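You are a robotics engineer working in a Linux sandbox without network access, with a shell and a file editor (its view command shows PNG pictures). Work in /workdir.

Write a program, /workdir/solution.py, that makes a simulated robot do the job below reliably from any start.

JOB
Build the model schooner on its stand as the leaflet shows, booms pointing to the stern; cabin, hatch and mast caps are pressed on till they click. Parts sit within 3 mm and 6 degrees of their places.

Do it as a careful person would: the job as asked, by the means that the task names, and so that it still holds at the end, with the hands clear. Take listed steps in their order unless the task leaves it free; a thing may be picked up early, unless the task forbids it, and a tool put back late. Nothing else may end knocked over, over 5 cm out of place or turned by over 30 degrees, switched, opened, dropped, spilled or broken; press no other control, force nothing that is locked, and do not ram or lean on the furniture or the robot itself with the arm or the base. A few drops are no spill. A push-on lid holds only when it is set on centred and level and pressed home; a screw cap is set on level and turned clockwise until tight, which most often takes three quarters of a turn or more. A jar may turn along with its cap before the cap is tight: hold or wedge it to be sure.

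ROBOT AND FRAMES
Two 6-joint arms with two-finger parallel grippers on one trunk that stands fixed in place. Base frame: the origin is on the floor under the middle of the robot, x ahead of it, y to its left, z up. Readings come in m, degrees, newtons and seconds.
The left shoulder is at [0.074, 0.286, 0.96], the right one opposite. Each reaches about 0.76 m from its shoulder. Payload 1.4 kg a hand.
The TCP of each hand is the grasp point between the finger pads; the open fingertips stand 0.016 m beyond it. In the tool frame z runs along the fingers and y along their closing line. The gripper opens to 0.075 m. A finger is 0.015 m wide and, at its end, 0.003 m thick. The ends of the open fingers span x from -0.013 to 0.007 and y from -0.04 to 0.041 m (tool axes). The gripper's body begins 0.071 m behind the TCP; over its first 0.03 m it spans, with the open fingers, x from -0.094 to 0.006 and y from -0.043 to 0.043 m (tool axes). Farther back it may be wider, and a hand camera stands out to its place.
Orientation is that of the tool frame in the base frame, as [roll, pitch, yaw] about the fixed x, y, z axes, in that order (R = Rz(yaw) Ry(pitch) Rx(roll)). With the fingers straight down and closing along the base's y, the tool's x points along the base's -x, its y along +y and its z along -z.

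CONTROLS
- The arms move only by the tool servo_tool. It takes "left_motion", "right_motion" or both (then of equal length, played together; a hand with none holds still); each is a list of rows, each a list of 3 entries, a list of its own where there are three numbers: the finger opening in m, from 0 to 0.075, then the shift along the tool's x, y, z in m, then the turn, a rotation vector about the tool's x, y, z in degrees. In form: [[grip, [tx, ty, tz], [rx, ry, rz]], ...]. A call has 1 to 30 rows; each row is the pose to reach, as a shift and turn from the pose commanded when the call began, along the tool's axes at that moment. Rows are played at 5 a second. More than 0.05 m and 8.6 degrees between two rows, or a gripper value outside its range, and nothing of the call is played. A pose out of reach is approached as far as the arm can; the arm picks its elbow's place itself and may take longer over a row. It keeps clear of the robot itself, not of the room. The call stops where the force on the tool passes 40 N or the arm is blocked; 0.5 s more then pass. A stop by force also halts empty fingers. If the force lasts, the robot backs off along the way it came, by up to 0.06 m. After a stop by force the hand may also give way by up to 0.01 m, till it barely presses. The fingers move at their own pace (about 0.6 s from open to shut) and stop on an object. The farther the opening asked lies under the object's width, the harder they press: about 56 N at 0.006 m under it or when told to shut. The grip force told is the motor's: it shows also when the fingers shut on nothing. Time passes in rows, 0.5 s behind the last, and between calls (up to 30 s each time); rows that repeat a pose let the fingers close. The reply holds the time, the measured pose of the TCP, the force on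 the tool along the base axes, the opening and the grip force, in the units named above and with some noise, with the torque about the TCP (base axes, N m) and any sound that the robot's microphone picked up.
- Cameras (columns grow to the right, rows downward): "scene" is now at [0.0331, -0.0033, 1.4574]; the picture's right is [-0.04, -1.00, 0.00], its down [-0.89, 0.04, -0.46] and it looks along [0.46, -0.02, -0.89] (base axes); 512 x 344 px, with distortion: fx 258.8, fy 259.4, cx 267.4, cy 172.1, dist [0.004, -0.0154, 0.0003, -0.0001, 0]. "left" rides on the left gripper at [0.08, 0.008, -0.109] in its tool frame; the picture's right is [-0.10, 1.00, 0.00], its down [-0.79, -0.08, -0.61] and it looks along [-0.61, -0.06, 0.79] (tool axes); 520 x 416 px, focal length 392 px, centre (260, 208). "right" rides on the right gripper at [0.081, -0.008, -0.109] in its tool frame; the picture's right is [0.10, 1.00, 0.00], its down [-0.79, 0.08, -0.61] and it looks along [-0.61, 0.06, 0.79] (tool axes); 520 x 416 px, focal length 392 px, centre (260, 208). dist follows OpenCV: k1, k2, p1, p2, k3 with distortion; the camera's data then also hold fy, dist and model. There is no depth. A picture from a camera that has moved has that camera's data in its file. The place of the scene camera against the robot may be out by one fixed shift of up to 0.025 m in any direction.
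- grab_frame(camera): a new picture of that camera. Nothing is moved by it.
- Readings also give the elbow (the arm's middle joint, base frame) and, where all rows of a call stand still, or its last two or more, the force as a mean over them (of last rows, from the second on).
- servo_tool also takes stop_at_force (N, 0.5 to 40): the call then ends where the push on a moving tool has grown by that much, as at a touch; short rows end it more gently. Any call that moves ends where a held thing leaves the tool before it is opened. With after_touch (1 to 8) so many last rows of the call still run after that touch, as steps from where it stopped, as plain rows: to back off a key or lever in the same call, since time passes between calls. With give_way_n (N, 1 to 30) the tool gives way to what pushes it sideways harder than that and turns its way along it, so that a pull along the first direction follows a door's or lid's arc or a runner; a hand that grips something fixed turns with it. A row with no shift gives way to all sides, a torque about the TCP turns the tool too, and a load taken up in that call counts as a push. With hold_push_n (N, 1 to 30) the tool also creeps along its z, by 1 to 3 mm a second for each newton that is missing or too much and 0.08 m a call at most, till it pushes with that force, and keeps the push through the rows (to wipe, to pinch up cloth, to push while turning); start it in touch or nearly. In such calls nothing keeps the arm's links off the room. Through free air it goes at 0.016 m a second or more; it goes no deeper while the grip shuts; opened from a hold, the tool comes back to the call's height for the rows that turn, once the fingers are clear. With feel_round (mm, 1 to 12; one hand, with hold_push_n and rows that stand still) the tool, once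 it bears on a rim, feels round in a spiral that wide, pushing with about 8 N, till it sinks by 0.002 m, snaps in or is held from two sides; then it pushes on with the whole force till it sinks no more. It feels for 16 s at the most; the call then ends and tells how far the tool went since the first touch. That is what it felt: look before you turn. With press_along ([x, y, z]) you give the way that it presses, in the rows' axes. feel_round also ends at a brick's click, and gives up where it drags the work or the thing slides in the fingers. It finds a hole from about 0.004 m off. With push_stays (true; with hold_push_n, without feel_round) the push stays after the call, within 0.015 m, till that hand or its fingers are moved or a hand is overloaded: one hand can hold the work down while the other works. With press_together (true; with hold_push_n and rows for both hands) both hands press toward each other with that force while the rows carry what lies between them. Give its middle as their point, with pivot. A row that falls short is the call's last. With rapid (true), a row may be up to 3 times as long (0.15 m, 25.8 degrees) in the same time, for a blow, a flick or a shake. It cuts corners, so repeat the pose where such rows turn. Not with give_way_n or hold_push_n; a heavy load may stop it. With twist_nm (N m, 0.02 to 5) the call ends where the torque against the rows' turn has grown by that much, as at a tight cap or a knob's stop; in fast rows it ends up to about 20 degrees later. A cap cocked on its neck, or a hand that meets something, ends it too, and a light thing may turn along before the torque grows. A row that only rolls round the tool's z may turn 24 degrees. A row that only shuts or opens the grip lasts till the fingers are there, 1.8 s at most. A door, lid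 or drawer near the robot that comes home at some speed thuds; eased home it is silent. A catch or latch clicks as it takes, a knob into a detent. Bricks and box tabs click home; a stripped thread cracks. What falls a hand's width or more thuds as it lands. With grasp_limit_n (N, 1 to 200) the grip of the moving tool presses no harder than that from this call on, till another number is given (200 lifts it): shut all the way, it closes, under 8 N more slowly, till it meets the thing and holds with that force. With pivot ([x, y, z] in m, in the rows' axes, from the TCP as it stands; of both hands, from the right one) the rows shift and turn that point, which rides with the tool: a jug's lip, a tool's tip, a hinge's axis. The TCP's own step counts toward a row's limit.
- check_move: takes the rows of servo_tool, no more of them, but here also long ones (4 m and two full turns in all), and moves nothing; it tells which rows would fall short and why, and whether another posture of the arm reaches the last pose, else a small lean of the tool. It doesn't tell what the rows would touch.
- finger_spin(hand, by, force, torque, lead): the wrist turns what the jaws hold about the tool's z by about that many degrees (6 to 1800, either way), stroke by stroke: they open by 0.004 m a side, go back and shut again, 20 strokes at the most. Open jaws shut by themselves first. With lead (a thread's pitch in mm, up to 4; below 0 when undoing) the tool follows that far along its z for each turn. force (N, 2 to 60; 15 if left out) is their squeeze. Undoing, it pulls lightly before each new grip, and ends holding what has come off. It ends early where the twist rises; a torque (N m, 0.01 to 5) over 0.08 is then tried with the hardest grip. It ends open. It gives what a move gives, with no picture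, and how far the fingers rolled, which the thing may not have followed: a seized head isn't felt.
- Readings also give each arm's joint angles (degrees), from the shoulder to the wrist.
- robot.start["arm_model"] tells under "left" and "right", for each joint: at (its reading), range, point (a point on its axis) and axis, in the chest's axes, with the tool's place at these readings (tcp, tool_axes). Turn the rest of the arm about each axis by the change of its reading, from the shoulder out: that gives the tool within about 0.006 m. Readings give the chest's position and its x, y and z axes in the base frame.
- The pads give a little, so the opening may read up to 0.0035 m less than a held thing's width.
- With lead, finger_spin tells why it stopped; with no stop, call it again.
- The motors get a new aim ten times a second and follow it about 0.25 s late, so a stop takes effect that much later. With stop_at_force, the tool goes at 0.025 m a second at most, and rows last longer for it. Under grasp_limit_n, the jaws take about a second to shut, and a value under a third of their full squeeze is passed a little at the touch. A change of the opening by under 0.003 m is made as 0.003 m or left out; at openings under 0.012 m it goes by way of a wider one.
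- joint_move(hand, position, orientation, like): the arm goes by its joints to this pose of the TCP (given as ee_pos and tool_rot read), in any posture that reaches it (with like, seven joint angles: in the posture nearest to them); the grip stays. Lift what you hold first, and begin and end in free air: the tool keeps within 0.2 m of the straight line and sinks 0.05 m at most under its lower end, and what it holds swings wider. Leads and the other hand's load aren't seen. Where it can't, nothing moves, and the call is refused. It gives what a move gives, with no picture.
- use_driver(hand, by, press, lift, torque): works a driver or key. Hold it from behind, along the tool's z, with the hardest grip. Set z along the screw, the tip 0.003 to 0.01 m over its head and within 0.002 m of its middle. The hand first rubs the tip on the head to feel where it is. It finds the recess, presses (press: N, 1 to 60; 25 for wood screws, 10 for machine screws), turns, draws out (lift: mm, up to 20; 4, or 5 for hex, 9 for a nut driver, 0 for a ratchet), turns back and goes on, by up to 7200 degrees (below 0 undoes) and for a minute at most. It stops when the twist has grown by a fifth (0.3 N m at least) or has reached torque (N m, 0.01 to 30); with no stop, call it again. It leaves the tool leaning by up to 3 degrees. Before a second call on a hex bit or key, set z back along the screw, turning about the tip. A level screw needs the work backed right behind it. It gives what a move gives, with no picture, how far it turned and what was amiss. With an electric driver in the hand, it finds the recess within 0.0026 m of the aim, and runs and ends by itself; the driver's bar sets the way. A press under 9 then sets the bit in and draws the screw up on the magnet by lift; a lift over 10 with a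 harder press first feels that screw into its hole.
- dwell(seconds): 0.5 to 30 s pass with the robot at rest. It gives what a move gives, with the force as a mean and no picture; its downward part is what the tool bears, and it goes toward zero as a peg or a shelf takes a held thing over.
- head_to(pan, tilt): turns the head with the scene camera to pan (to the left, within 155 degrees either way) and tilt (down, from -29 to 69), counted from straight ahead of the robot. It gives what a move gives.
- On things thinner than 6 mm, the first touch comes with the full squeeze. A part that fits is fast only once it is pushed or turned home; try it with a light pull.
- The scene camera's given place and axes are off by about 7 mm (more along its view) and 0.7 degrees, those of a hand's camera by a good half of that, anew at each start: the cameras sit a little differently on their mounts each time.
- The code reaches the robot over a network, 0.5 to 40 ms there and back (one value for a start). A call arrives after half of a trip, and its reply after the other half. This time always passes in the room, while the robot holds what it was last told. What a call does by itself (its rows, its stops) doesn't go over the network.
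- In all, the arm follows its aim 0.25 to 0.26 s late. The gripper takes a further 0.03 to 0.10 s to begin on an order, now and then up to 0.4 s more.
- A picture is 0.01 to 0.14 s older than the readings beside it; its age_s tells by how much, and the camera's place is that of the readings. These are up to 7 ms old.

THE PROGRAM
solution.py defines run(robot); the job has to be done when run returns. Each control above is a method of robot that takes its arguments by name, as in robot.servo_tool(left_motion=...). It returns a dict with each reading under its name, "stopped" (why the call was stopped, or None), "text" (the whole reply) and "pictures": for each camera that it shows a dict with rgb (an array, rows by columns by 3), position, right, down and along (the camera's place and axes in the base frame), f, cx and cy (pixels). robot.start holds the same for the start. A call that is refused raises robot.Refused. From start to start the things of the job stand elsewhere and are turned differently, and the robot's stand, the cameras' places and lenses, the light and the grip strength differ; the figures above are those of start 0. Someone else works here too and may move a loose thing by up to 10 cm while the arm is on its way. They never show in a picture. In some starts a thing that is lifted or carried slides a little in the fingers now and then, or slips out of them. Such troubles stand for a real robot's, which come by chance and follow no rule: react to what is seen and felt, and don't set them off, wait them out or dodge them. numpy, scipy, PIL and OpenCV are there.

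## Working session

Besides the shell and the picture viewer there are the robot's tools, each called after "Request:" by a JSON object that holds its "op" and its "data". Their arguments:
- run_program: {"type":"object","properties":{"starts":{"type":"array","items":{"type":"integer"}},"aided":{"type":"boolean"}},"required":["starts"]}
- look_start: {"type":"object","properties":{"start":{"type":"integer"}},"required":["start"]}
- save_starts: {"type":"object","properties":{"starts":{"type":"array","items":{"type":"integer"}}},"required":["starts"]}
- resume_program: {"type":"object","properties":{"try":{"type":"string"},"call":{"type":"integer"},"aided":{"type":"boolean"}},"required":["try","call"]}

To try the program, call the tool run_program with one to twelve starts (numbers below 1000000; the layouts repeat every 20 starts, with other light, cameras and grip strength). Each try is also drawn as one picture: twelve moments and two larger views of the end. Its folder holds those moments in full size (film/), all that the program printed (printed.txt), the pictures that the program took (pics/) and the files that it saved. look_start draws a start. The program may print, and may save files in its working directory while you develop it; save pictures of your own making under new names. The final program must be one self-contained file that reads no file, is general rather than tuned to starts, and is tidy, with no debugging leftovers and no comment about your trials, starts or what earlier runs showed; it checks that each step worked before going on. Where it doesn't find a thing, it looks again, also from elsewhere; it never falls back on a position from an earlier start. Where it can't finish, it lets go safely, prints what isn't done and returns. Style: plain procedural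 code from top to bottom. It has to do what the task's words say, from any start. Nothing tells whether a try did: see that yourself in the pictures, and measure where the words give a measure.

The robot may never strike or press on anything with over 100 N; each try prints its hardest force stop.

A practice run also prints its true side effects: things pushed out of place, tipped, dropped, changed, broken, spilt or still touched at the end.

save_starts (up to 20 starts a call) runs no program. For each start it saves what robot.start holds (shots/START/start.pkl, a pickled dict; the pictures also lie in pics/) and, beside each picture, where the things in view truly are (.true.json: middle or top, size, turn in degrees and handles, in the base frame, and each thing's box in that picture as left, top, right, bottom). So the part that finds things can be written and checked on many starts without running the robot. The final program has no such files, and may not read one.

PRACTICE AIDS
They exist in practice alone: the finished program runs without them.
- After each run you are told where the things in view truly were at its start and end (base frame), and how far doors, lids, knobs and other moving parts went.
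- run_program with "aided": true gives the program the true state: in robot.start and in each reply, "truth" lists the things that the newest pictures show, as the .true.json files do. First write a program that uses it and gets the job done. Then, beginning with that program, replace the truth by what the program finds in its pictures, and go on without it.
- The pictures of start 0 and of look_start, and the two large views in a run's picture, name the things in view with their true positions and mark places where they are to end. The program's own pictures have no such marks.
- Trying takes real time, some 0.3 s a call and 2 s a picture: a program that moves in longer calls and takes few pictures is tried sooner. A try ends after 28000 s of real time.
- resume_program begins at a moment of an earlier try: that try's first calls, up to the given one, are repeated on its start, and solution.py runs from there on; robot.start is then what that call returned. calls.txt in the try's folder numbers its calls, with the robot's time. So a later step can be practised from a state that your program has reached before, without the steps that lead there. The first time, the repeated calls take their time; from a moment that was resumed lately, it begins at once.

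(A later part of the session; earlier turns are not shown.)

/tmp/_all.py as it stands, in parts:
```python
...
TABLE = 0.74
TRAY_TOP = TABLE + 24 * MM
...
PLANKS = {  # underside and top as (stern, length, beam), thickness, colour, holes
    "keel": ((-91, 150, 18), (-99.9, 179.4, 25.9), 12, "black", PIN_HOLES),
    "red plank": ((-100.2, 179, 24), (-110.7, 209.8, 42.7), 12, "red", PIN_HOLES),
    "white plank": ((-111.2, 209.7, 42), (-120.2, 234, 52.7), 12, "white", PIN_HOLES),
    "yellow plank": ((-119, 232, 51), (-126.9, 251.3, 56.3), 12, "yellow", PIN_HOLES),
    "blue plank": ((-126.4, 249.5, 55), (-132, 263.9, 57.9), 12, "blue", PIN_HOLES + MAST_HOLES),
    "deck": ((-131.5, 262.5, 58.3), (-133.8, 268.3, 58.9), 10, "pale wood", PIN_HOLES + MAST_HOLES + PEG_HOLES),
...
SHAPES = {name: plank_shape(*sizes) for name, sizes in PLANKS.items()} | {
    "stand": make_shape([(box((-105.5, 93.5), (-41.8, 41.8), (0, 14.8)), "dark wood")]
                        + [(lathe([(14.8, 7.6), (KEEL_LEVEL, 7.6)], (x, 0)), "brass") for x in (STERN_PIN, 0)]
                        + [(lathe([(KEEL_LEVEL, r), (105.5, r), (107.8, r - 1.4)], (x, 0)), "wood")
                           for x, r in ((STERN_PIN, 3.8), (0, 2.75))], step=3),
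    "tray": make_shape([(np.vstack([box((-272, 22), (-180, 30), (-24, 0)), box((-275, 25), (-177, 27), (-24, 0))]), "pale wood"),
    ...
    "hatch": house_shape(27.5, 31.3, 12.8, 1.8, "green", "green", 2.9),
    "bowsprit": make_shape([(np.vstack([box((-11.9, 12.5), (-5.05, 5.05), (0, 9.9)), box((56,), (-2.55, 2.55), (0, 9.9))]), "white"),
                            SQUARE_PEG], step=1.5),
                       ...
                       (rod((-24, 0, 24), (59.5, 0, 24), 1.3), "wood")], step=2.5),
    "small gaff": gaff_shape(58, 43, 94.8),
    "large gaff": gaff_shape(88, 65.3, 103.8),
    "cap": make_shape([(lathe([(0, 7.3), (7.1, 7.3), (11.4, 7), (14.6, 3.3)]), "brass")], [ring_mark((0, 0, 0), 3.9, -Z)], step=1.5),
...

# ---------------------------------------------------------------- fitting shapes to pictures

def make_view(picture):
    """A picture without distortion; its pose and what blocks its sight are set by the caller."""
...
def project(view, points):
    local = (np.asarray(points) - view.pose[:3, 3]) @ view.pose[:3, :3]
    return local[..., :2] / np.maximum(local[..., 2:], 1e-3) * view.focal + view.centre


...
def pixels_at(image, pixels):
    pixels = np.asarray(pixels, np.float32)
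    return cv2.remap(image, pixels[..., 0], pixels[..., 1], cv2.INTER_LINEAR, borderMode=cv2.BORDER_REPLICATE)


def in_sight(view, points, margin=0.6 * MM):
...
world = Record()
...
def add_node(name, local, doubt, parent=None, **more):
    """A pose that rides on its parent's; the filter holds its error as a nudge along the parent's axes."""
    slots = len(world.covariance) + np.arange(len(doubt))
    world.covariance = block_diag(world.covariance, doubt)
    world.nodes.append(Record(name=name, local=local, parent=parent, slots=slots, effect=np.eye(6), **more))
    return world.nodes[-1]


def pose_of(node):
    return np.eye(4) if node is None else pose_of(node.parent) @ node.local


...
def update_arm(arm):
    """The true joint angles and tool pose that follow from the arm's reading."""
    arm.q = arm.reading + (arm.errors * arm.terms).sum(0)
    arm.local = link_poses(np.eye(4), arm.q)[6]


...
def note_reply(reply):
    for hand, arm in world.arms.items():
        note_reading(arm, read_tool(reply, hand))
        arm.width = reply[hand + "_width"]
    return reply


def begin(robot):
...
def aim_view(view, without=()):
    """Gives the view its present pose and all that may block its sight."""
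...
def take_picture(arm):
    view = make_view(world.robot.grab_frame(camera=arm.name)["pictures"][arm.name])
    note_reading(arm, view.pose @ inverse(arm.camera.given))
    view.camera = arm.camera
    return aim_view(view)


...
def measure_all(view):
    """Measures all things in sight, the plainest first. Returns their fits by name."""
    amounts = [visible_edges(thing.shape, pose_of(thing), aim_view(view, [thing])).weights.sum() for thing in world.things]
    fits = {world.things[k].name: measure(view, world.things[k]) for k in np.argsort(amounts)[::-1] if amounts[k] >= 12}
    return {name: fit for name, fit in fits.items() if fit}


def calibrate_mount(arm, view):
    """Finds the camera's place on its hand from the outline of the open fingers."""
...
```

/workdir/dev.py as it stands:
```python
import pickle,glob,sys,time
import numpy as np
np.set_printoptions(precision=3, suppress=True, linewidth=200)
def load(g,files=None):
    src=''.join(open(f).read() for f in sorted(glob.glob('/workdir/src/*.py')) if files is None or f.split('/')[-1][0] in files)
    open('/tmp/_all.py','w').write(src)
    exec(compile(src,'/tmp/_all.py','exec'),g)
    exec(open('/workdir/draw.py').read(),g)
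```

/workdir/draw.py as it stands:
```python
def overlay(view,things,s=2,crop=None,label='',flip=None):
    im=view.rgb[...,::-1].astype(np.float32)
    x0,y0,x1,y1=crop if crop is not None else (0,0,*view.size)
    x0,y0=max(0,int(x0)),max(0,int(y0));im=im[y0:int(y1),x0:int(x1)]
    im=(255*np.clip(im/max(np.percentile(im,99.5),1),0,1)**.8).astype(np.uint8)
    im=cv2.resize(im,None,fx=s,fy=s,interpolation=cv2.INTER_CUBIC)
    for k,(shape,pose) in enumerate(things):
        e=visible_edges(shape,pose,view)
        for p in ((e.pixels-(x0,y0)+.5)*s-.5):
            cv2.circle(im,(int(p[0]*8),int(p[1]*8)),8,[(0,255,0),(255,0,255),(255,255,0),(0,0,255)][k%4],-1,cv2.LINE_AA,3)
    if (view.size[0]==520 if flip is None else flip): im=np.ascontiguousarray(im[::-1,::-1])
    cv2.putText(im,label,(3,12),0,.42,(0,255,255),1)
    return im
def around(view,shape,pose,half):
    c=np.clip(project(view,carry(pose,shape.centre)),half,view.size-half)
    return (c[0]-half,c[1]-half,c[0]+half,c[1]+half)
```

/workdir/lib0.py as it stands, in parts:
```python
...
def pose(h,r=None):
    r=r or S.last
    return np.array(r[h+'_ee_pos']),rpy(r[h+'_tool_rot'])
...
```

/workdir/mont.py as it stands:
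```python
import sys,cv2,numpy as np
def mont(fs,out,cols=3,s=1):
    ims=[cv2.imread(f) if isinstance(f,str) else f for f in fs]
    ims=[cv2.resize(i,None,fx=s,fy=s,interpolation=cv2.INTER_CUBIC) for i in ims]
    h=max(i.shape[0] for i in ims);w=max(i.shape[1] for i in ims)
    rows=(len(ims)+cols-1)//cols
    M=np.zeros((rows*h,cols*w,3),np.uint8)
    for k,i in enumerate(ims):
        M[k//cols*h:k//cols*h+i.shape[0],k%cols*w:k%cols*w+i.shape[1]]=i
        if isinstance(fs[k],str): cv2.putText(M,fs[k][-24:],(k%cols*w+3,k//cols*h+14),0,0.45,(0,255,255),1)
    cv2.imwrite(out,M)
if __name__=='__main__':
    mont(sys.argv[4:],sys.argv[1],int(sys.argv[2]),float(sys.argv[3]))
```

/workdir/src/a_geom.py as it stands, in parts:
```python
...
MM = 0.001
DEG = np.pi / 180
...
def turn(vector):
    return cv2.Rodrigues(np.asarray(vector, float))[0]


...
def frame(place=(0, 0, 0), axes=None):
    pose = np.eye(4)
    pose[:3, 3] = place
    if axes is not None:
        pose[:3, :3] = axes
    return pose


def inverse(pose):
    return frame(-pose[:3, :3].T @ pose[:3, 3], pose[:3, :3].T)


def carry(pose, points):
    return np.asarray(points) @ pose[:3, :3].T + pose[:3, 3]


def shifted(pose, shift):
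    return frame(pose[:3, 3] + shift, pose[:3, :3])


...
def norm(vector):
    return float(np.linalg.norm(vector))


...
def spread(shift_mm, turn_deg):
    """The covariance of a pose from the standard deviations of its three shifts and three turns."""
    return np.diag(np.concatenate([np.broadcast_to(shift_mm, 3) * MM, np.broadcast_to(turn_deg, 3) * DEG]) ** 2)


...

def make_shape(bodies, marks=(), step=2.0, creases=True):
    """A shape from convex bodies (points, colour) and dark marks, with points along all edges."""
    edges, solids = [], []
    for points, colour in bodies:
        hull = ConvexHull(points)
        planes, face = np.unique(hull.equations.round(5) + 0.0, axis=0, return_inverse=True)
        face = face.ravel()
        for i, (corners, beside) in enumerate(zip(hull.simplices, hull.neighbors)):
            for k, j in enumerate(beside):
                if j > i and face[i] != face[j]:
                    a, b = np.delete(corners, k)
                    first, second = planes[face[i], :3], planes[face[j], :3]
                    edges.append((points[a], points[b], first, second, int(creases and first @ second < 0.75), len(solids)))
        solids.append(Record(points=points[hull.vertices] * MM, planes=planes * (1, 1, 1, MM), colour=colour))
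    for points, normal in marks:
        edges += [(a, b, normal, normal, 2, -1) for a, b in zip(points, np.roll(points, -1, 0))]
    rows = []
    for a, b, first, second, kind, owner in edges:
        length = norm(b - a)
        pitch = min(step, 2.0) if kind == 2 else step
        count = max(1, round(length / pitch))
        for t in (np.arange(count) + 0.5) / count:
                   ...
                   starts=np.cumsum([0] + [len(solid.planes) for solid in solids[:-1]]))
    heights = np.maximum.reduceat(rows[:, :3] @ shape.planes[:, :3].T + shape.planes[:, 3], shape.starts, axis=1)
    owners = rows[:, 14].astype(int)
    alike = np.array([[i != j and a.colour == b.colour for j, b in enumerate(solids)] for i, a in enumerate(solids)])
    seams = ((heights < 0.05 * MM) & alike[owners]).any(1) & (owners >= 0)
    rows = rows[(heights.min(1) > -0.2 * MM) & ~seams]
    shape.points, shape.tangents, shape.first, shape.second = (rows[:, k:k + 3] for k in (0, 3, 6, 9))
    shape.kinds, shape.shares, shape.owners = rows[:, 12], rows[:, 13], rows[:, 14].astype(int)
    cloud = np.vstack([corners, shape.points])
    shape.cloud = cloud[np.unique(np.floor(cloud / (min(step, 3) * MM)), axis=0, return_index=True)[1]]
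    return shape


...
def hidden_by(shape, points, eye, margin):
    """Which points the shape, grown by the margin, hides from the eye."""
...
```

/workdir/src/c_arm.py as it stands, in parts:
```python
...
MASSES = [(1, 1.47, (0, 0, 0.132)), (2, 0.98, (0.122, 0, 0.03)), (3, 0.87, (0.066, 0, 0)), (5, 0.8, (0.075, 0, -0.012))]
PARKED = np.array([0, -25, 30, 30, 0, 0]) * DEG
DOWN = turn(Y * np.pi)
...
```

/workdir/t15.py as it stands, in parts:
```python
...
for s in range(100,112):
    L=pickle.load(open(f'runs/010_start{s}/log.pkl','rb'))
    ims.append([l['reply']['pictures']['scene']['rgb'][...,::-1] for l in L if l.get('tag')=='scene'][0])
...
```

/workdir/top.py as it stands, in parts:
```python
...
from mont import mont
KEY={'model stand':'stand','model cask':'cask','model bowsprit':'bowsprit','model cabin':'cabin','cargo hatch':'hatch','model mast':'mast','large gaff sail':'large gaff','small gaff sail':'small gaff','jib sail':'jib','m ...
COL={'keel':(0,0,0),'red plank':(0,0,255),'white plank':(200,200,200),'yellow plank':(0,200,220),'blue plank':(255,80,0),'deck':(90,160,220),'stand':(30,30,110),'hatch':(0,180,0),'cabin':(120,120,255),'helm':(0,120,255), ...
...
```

View /workdir/v/a.png

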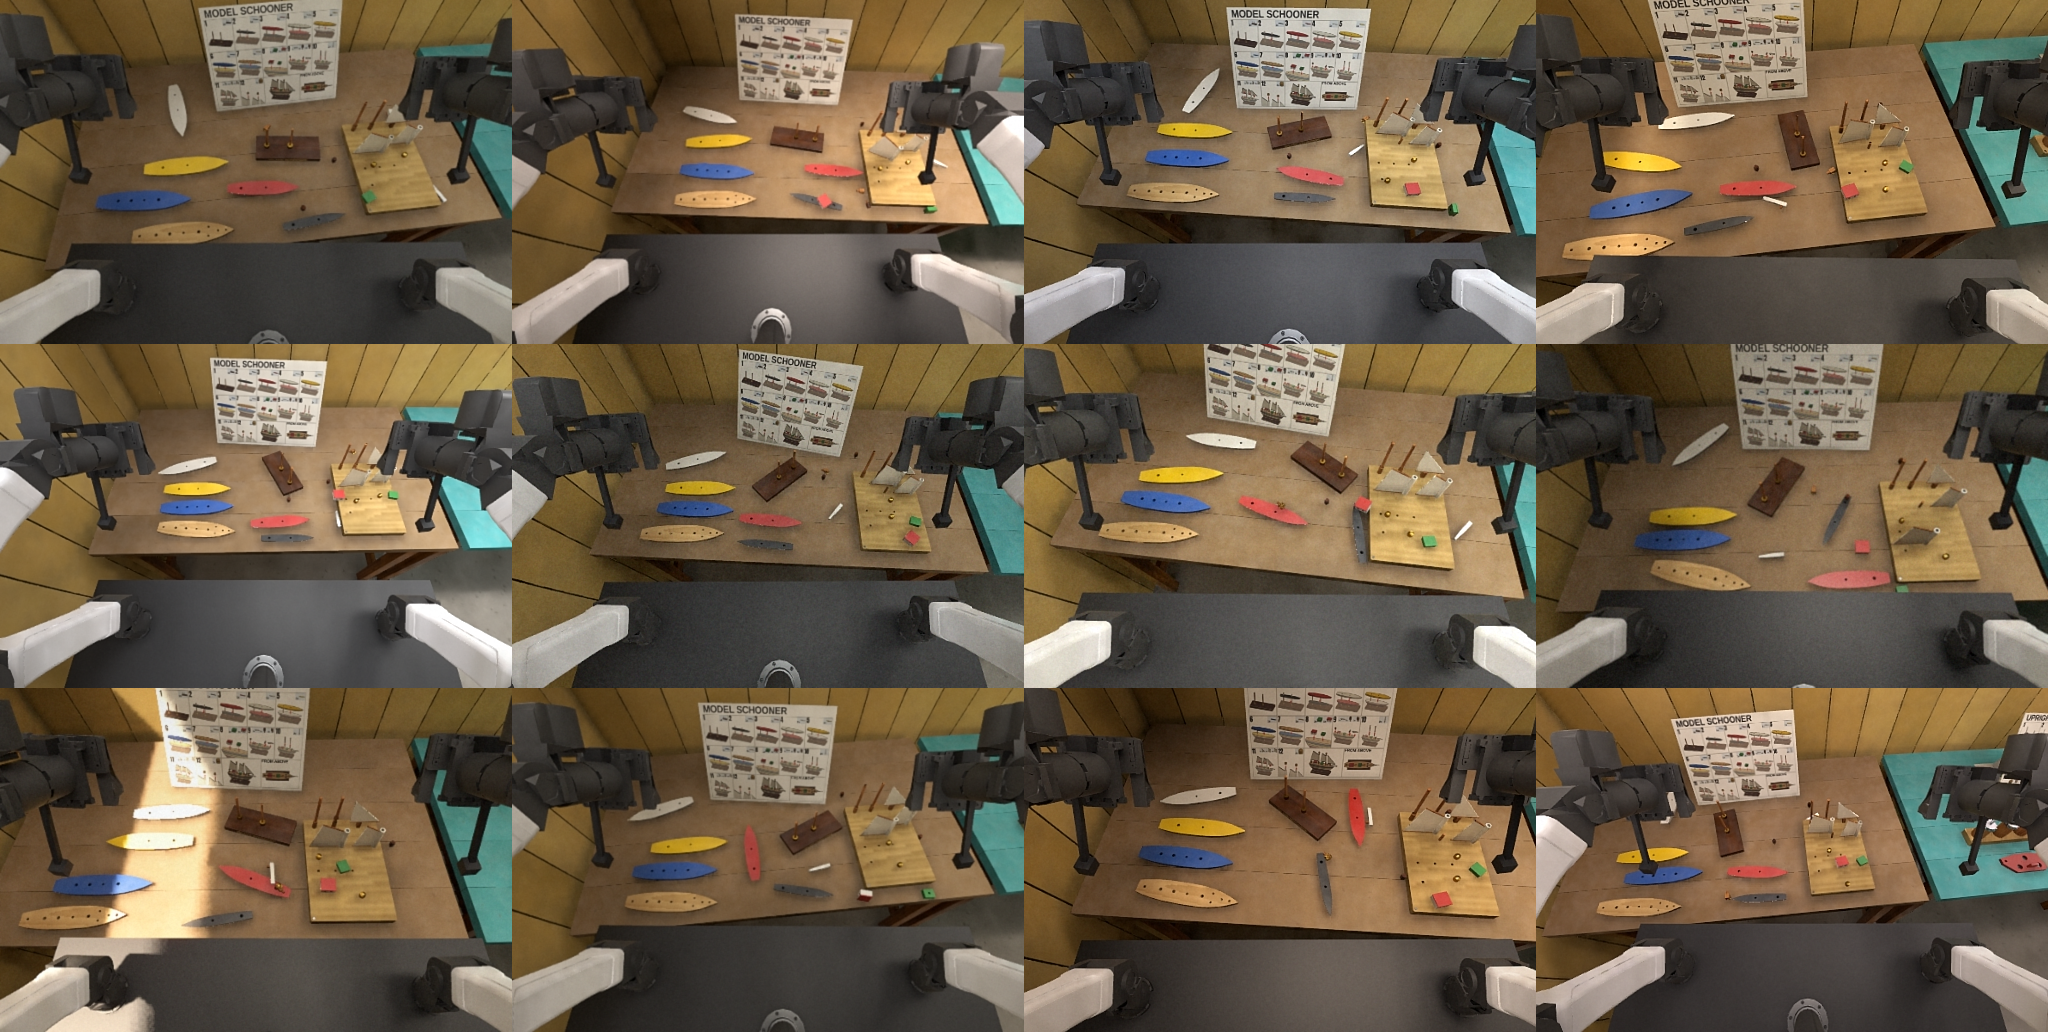

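View /workdir/v/b.png

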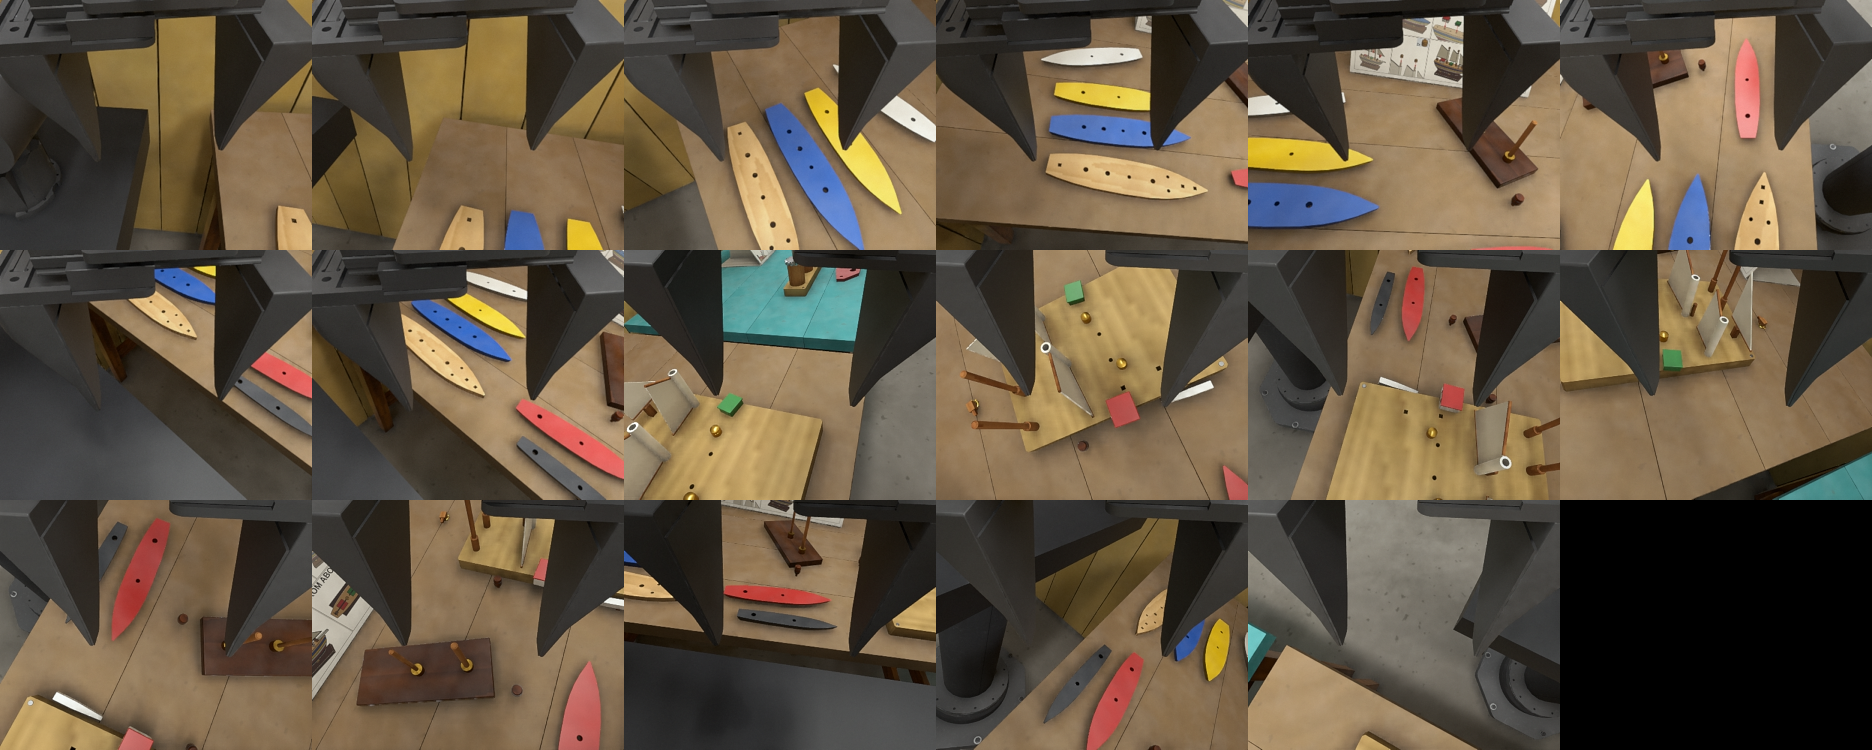

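```bash
cd /workdir && python - <<'E'
import re
s=open('src/a_geom.py').read()
s=s.replace('''    edges, solids = [], []
    for points, colour in bodies:''','''    edges, solids, skin = [], [], []
    for points, colour in bodies:''')
s=s.replace('''        solids.append(Record(points''','''        skin.append(np.column_stack([skin_points(hull, step), ]))
        solids.append(Record(points''') if False else s
s=s.replace('''        solids.append(Record(points=''','''        skin += [(*point * MM, *normal, len(solids)) for point, normal in skin_points(hull, 1.6 * step)]
        solids.append(Record(points=''')
s=s.replace('''def make_shape(''','''def skin_points(hull, pitch):
    """Points spread over the faces of a convex hull, each with its normal."""
    random, triangles = np.random.default_rng(0), hull.points[hull.simplices]
    areas = np.linalg.norm(np.cross(triangles[:, 1] - triangles[:, 0], triangles[:, 2] - triangles[:, 0]), axis=1)
    picks = random.choice(len(areas), min(math.ceil(hull.area / pitch ** 2), 400), p=areas / areas.sum())
    return [(random.dirichlet(np.ones(3)) @ triangles[k], hull.equations[k, :3]) for k in picks]


def make_shape(''')
s=s.replace('''    cloud = np.vstack([corners, shape.points])''','''    shape.skin = np.array(skin)
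    cloud = np.vstack([corners, shape.points])''')
open('src/a_geom.py','w').write(s)
s=open('src/c_arm.py').read()
s=s.replace("PARKED = np.array([0, -25, 30, 30, 0, 0]) * DEG","PARKED = np.array([0, -25, 5, 35, 0, 0]) * DEG")
open('src/c_arm.py','w').write(s)
E
cat > rp.py <<'E'
import dev;dev.load(globals());from dev import *
from mont import mont
KEY={'model stand':'stand','model cask':'cask','model bowsprit':'bowsprit','model cabin':'cabin','cargo hatch':'hatch','model mast':'mast','large gaff sail':'large gaff','small gaff sail':'small gaff','jib sail':'jib','model helm':'helm','black keel':'keel','red hull plank':'red plank','white hull plank':'white plank','yellow hull plank':'yellow plank','blue hull plank':'blue plank','model deck':'deck','mast cap':'cap'}
def truths(L):
    T={}
    for l in L:
        for t in l['reply'].get('truth') or []:
            if t['name'] in KEY: T.setdefault((t['name'],tuple(np.round(t['centre'],2))),t)
    return list(T.values())
def truth_poses(t):
    k=KEY[t['name']];sh=SHAPES[k];Rz=turn(Z*t['yaw']*DEG);Rs=[Rz];ti=t['tilt']
    if k=='bowsprit' and ti<20: Rs=[Rz@turn(Y*9*DEG)]
    elif ti>3: Rs=[turn(Z*a*90*DEG)@Rz@turn(ax*ti*DEG) for a in range(4) for ax in(X,Y)] if k!='cask' else [turn(Z*a*DEG)@turn(Y*ti*DEG) for a in range(0,360,15)]
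    P=[frame(t['centre']-R@sh.centre,R) for R in Rs]
    if k in PLANKS or k=='stand': P[0][2,3]=TABLE
    return P
def replay(path):
    L=pickle.load(open(path+'/log.pkl','rb'));begin(Record(start=L[0]['reply']));T=truths(L);out=[]
    for a in world.arms.values(): a.errors[0,3]=-4*DEG;a.parent.local=shifted(a.parent.local,[-.013,0,.004]);update_arm(a)
    m=sorted([t for t in T if t['name']=='model mast'],key=lambda t:-t['centre'][1])[0]
    world.things.append(add_node('tray',frame([*m['centre'][:2],TRAY_TOP],turn(Z*(m['yaw']+90)*DEG)),spread((1,1,.05),(.03,.03,.6)),shape=SHAPES['tray']))
    for t in T:
        P=truth_poses(t);n=KEY[t['name']]
        if len(P)==1: world.things.append(add_node(n,P[0],spread((1,1,.3),(.3,.3,.6)),shape=SHAPES[n]))
    for l in L[1:]:
        if l['call']=='grab_frame':
            h=l['kw']['camera']
            if h=='scene':
                v=make_view(l['reply']['pictures'][h]);v.camera=add_node('scene',v.pose,spread(18,.8));aim_view(v)
            else:
                a=world.arms[h];world.robot.grab_frame=lambda camera:l['reply'];v=take_picture(a)
                if l['tag']=='mount': calibrate_mount(a,v);continue
            v.fits=measure_all(v);aim_view(v,world.things);v.own=v.blockers;v.hand=h;v.camera=None;v.things=[(t.name,pose_of(t)) for t in world.things];out.append(v)
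        else: note_reply(l['reply'])
    return out,T
if __name__=='__main__':
    A={}
    for s in range(100,112):
        A[s]=replay(f'runs/010_start{s}');print(s,' '.join(f'{sum(f.good for f in v.fits.values())}/{len(v.fits)}' for v in A[s][0]),flush=True)
    pickle.dump(A,open('v/S.pkl','wb'))
E
time python rp.py
cat > t16.py <<'E'
from rp import *
A=pickle.load(open('v/S.pkl','rb'));C={}
for s in A:
    for v in A[s][0]:
        for n,p in v.things:
            if n not in v.fits or not v.fits[n].good:continue
            sh=SHAPES[n];v.blockers=v.own+[(SHAPES[m],q) for m,q in v.things if q is not p]
            P=carry(p,sh.skin[:,:3]);N=sh.skin[:,3:6]@p[:3,:3].T;r=v.pose[:3,3]-P;ok=((r*N).sum(1)/np.linalg.norm(r,axis=1)>.3)&in_sight(v,P)&~hidden_by(sh,sh.skin[:,:3],carry(inverse(p),v.pose[:3,3]),-.15*MM)
            for k,so in enumerate(sh.solids):
                for top in (0,1):
                    m=ok&(sh.skin[:,6]==k)&((N[:,2]>.5)==top)
                    if m.sum()>8 and (v.hand!='scene' or n in PLANKS or n in('stand','tray')): C.setdefault((n,so.colour,top),[]).append(np.median(pixels_at(v.image,project(v,P[m])[None])[0],0))
            if n in PLANKS:
                v.blockers=v.own+[(SHAPES[m],q) for m,q in v.things];P=carry(p,[(x,y,0) for x in(-.1,0,.1) for y in(-.045,.045)]);ok=in_sight(v,P,.005)
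                if ok.sum()>2: C.setdefault(('table','',1),[]).append(np.median(pixels_at(v.image,project(v,P[ok])[None])[0],0))
for k in sorted(C):
    c=np.log(np.array(C[k])+12);f=np.c_[c[:,0]-c[:,1],c[:,1]-c[:,2],c.mean(1)]
    if len(f)>5:print(str(k).ljust(36),len(f),*[np.percentile(f[:,i],(3,50,97)).round(2) for i in range(3)],np.median(C[k],0).round())
E
python t16.py
```

```text
100 13/13 13/13 11/13 5/5 6/6 4/4 3/3 3/3 2/2 2/2 7/7 4/4 4/8 6/6 2/5 5/5 5/5 6/6 2/2 1/1 6/7
101 12/14 11/14 13/13 4/4 3/3 3/3 3/3 6/6 5/5 9/9 4/5 4/4 5/6 7/7 4/4 4/5 3/3 6/8 4/4
102 15/15 14/15 15/15 1/1 3/3 4/4 4/5 6/6 5/5 5/5 8/8 4/5 7/7 10/10 5/6 6/6 5/5 6/6 7/7 1/1
103 14/14 14/14 13/13 8/9 10/11 5/5 5/5 3/3 4/4 5/5 8/9 3/3 1/3 2/2 7/7 7/7 7/7 0/0 1/1 0/0 2/11
104 16/16 16/16 16/16 0/2 0/4 4/4 6/6 5/5 5/6 4/4 7/7 3/5 9/10 9/9 6/6 7/7 8/8 6/6 6/6 1/1
105 17/17 17/17 15/16 4/4 6/6 4/4 7/7 5/5 5/5 4/4 5/5 5/5 4/7 7/7 6/6 9/9 11/11 10/10 4/4 3/3 6/6
106 14/14 13/13 14/14 2/2 3/3 5/5 6/6 6/6 4/4 3/4 6/6 6/6 8/8 10/10 6/6 6/6 5/5 5/5 5/5 2/2
107 14/15 14/15 14/15 3/3 4/4 5/5 4/5 4/4 6/6 7/7 9/13 5/6 2/4 4/5 7/8 9/9 3/9 5/6 5/6 3/4
108 12/14 14/14 13/14 3/3 4/4 5/5 5/5 7/7 8/8 9/9 8/9 3/3 0/1 0/0 5/7 8/10 4/4 8/9 2/2 3/3
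109 14/15 14/15 12/15 3/3 4/4 5/5 6/6 5/5 3/4 6/6 7/7 1/5 0/4 0/5 0/8 0/8 0/6 0/9 3/4
110 13/14 12/12 13/14 0/2 2/3 4/4 5/5 5/6 6/6 6/6 7/8 5/8 6/7 5/5 7/7 8/8 2/2 3/3 9/9 5/5
111 15/16 16/16 17/17 7/7 5/5 6/6 2/2 4/4 12/12 10/10 6/6 5/5 7/9 0/0 0/1 8/9 5/7 1/3 0/0 1/1 3/4
('blue plank', 'blue', 0)            43 [-0.13 -0.01  0.18] [-0.36 -0.21 -0.  ] [3.63 3.97 4.51] [39. 38. 48.]
('blue plank', 'blue', 1)            110 [-0.44 -0.29 -0.11] [-0.54 -0.44 -0.26] [4.35 4.7  5.11] [ 63.  94. 151.]
('bowsprit', 'white', 0)             19 [0.06 0.11 0.2 ] [0.1  0.15 0.26] [4.34 4.73 5.32] [120. 103.  87.]
('bowsprit', 'white', 1)             29 [-0.02  0.04  0.13] [0.   0.07 0.14] [5.22 5.43 5.55] [227. 219. 203.]
('cabin', 'red', 0)                  10 [0.5  0.67 0.87] [0.12 0.23 0.31] [4.2  4.49 4.59] [133.  66.  52.]
('cabin', 'red', 1)                  38 [0.48 0.87 1.08] [0.05 0.12 0.19] [4.48 4.75 5.15] [196.  80.  68.]
('cabin', 'white', 0)                26 [0.11 0.2  0.27] [0.14 0.22 0.29] [4.41 4.71 4.89] [122. 101.  77.]
('cap', 'brass', 0)                  6 [0.42 0.42 0.54] [1.05 1.18 1.38] [3.88 4.06 4.09] [100.  62.  10.]
('cap', 'brass', 1)                  6 [0.24 0.29 0.36] [0.73 0.84 0.91] [4.41 4.66 5.03] [159. 115.  40.]
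('cask', 'dark wood', 0)             75 [0.27 0.44 0.62] [0.19 0.41 0.56] [3.35 3.7  4.18] [52. 28. 15.]
('cask', 'dark wood', 1)             72 [0.35 0.46 0.56] [0.19 0.33 0.53] [4.   4.26 4.54] [96. 56. 38.]
('deck', 'pale wood', 0)             32 [0.2  0.27 0.38] [0.33 0.44 0.67] [3.99 4.43 4.98] [105.  77.  44.]
('deck', 'pale wood', 1)             98 [0.15 0.23 0.29] [0.35 0.43 0.48] [4.75 5.   5.34] [191. 147.  94.]
('hatch', 'green', 0)                10 [-0.43 -0.28 -0.22] [0.62 0.73 0.79] [3.76 3.93 4.02] [39. 59. 23.]
('hatch', 'green', 1)                11 [-0.54 -0.43 -0.32] [0.37 0.5  0.59] [4.62 4.76 4.93] [ 92. 139.  84.]
('jib', 'cloth', 0)                  26 [0.06 0.11 0.23] [0.12 0.2  0.3 ] [4.77 4.94 5.14] [153. 132. 104.]
('jib', 'cloth', 1)                  11 [0.03 0.08 0.13] [0.09 0.15 0.17] [5.02 5.17 5.45] [190. 168. 140.]
('jib', 'wood', 0)                   18 [0.33 0.47 0.55] [0.44 0.63 0.78] [3.67 3.93 4.41] [77. 42. 18.]
('keel', 'black', 1)                 96 [-0.03  0.05  0.11] [-0.02  0.05  0.12] [4.13 4.5  4.79] [85. 77. 72.]
('large gaff', 'cloth', 0)           61 [0.05 0.13 0.21] [0.13 0.22 0.3 ] [4.57 4.86 5.09] [140. 122.  96.]
('large gaff', 'cloth', 1)           24 [-0.02  0.05  0.15] [0.04 0.12 0.26] [4.69 5.07 5.35] [160. 151. 130.]
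('large gaff', 'wood', 0)            6 [0.11 0.33 0.39] [0.22 0.35 0.56] [4.22 4.56 4.92] [118.  86.  58.]
('large gaff', 'wood', 1)            13 [0.32 0.44 0.48] [0.49 0.53 0.58] [4.39 4.55 4.71] [137.  87.  46.]
('mast', 'wood', 0)                  169 [0.4  0.49 0.58] [0.57 0.68 0.78] [3.72 4.02 4.29] [85. 47. 18.]
('red plank', 'red', 1)              125 [0.57 0.8  1.05] [0.02 0.1  0.2 ] [4.45 4.74 5.  ] [196.  78.  71.]
('small gaff', 'cloth', 0)           54 [0.05 0.14 0.2 ] [0.15 0.24 0.3 ] [4.66 4.87 5.12] [142. 122.  95.]
('small gaff', 'cloth', 1)           15 [-0.12  0.04  0.11] [0.02 0.11 0.19] [4.86 5.15 5.3 ] [174. 164. 143.]
('small gaff', 'wood', 0)            6 [0.19 0.37 0.42] [0.3  0.51 0.6 ] [4.13 4.35 4.72] [112.  71.  35.]
('stand', 'brass', 0)                92 [0.38 0.57 0.74] [0.46 0.67 0.96] [3.21 3.53 4.03] [52. 25.  5.]
('stand', 'dark wood', 0)            98 [0.26 0.38 0.53] [0.3  0.42 0.6 ] [3.22 3.83 4.19] [57. 35. 19.]
('stand', 'dark wood', 1)            133 [0.27 0.37 0.46] [0.16 0.28 0.4 ] [4.   4.23 4.53] [86. 54. 39.]
('stand', 'wood', 0)                 174 [0.34 0.45 0.54] [0.4  0.59 0.72] [3.88 4.11 4.44] [88. 51. 24.]
('table', '', 1)                     396 [0.13 0.22 0.29] [0.21 0.3  0.36] [4.36 4.73 5.09] [133. 104.  73.]
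('tray', 'pale wood', 0)             47 [0.21 0.27 0.36] [0.41 0.53 0.63] [3.89 4.17 4.51] [80. 58. 30.]
('tray', 'pale wood', 1)             117 [0.14 0.22 0.28] [0.41 0.48 0.53] [4.72 4.93 5.22] [177. 139.  83.]
('white plank', 'white', 0)          42 [0.07 0.16 0.31] [0.11 0.2  0.39] [4.06 4.31 4.86] [80. 64. 51.]
('white plank', 'white', 1)          86 [0.   0.06 0.13] [0.01 0.11 0.16] [4.99 5.32 5.58] [211. 197. 174.]
('yellow plank', 'yellow', 0)        53 [0.18 0.28 0.46] [0.33 1.13 1.42] [3.71 4.23 5.04] [98. 71. 19.]
('yellow plank', 'yellow', 1)        115 [-0.    0.19  0.27] [0.08 1.11 1.46] [4.67 4.96 5.55] [229. 186.  50.]
real	0m33.786s
user	0m31.542s
sys	0m2.430s
```

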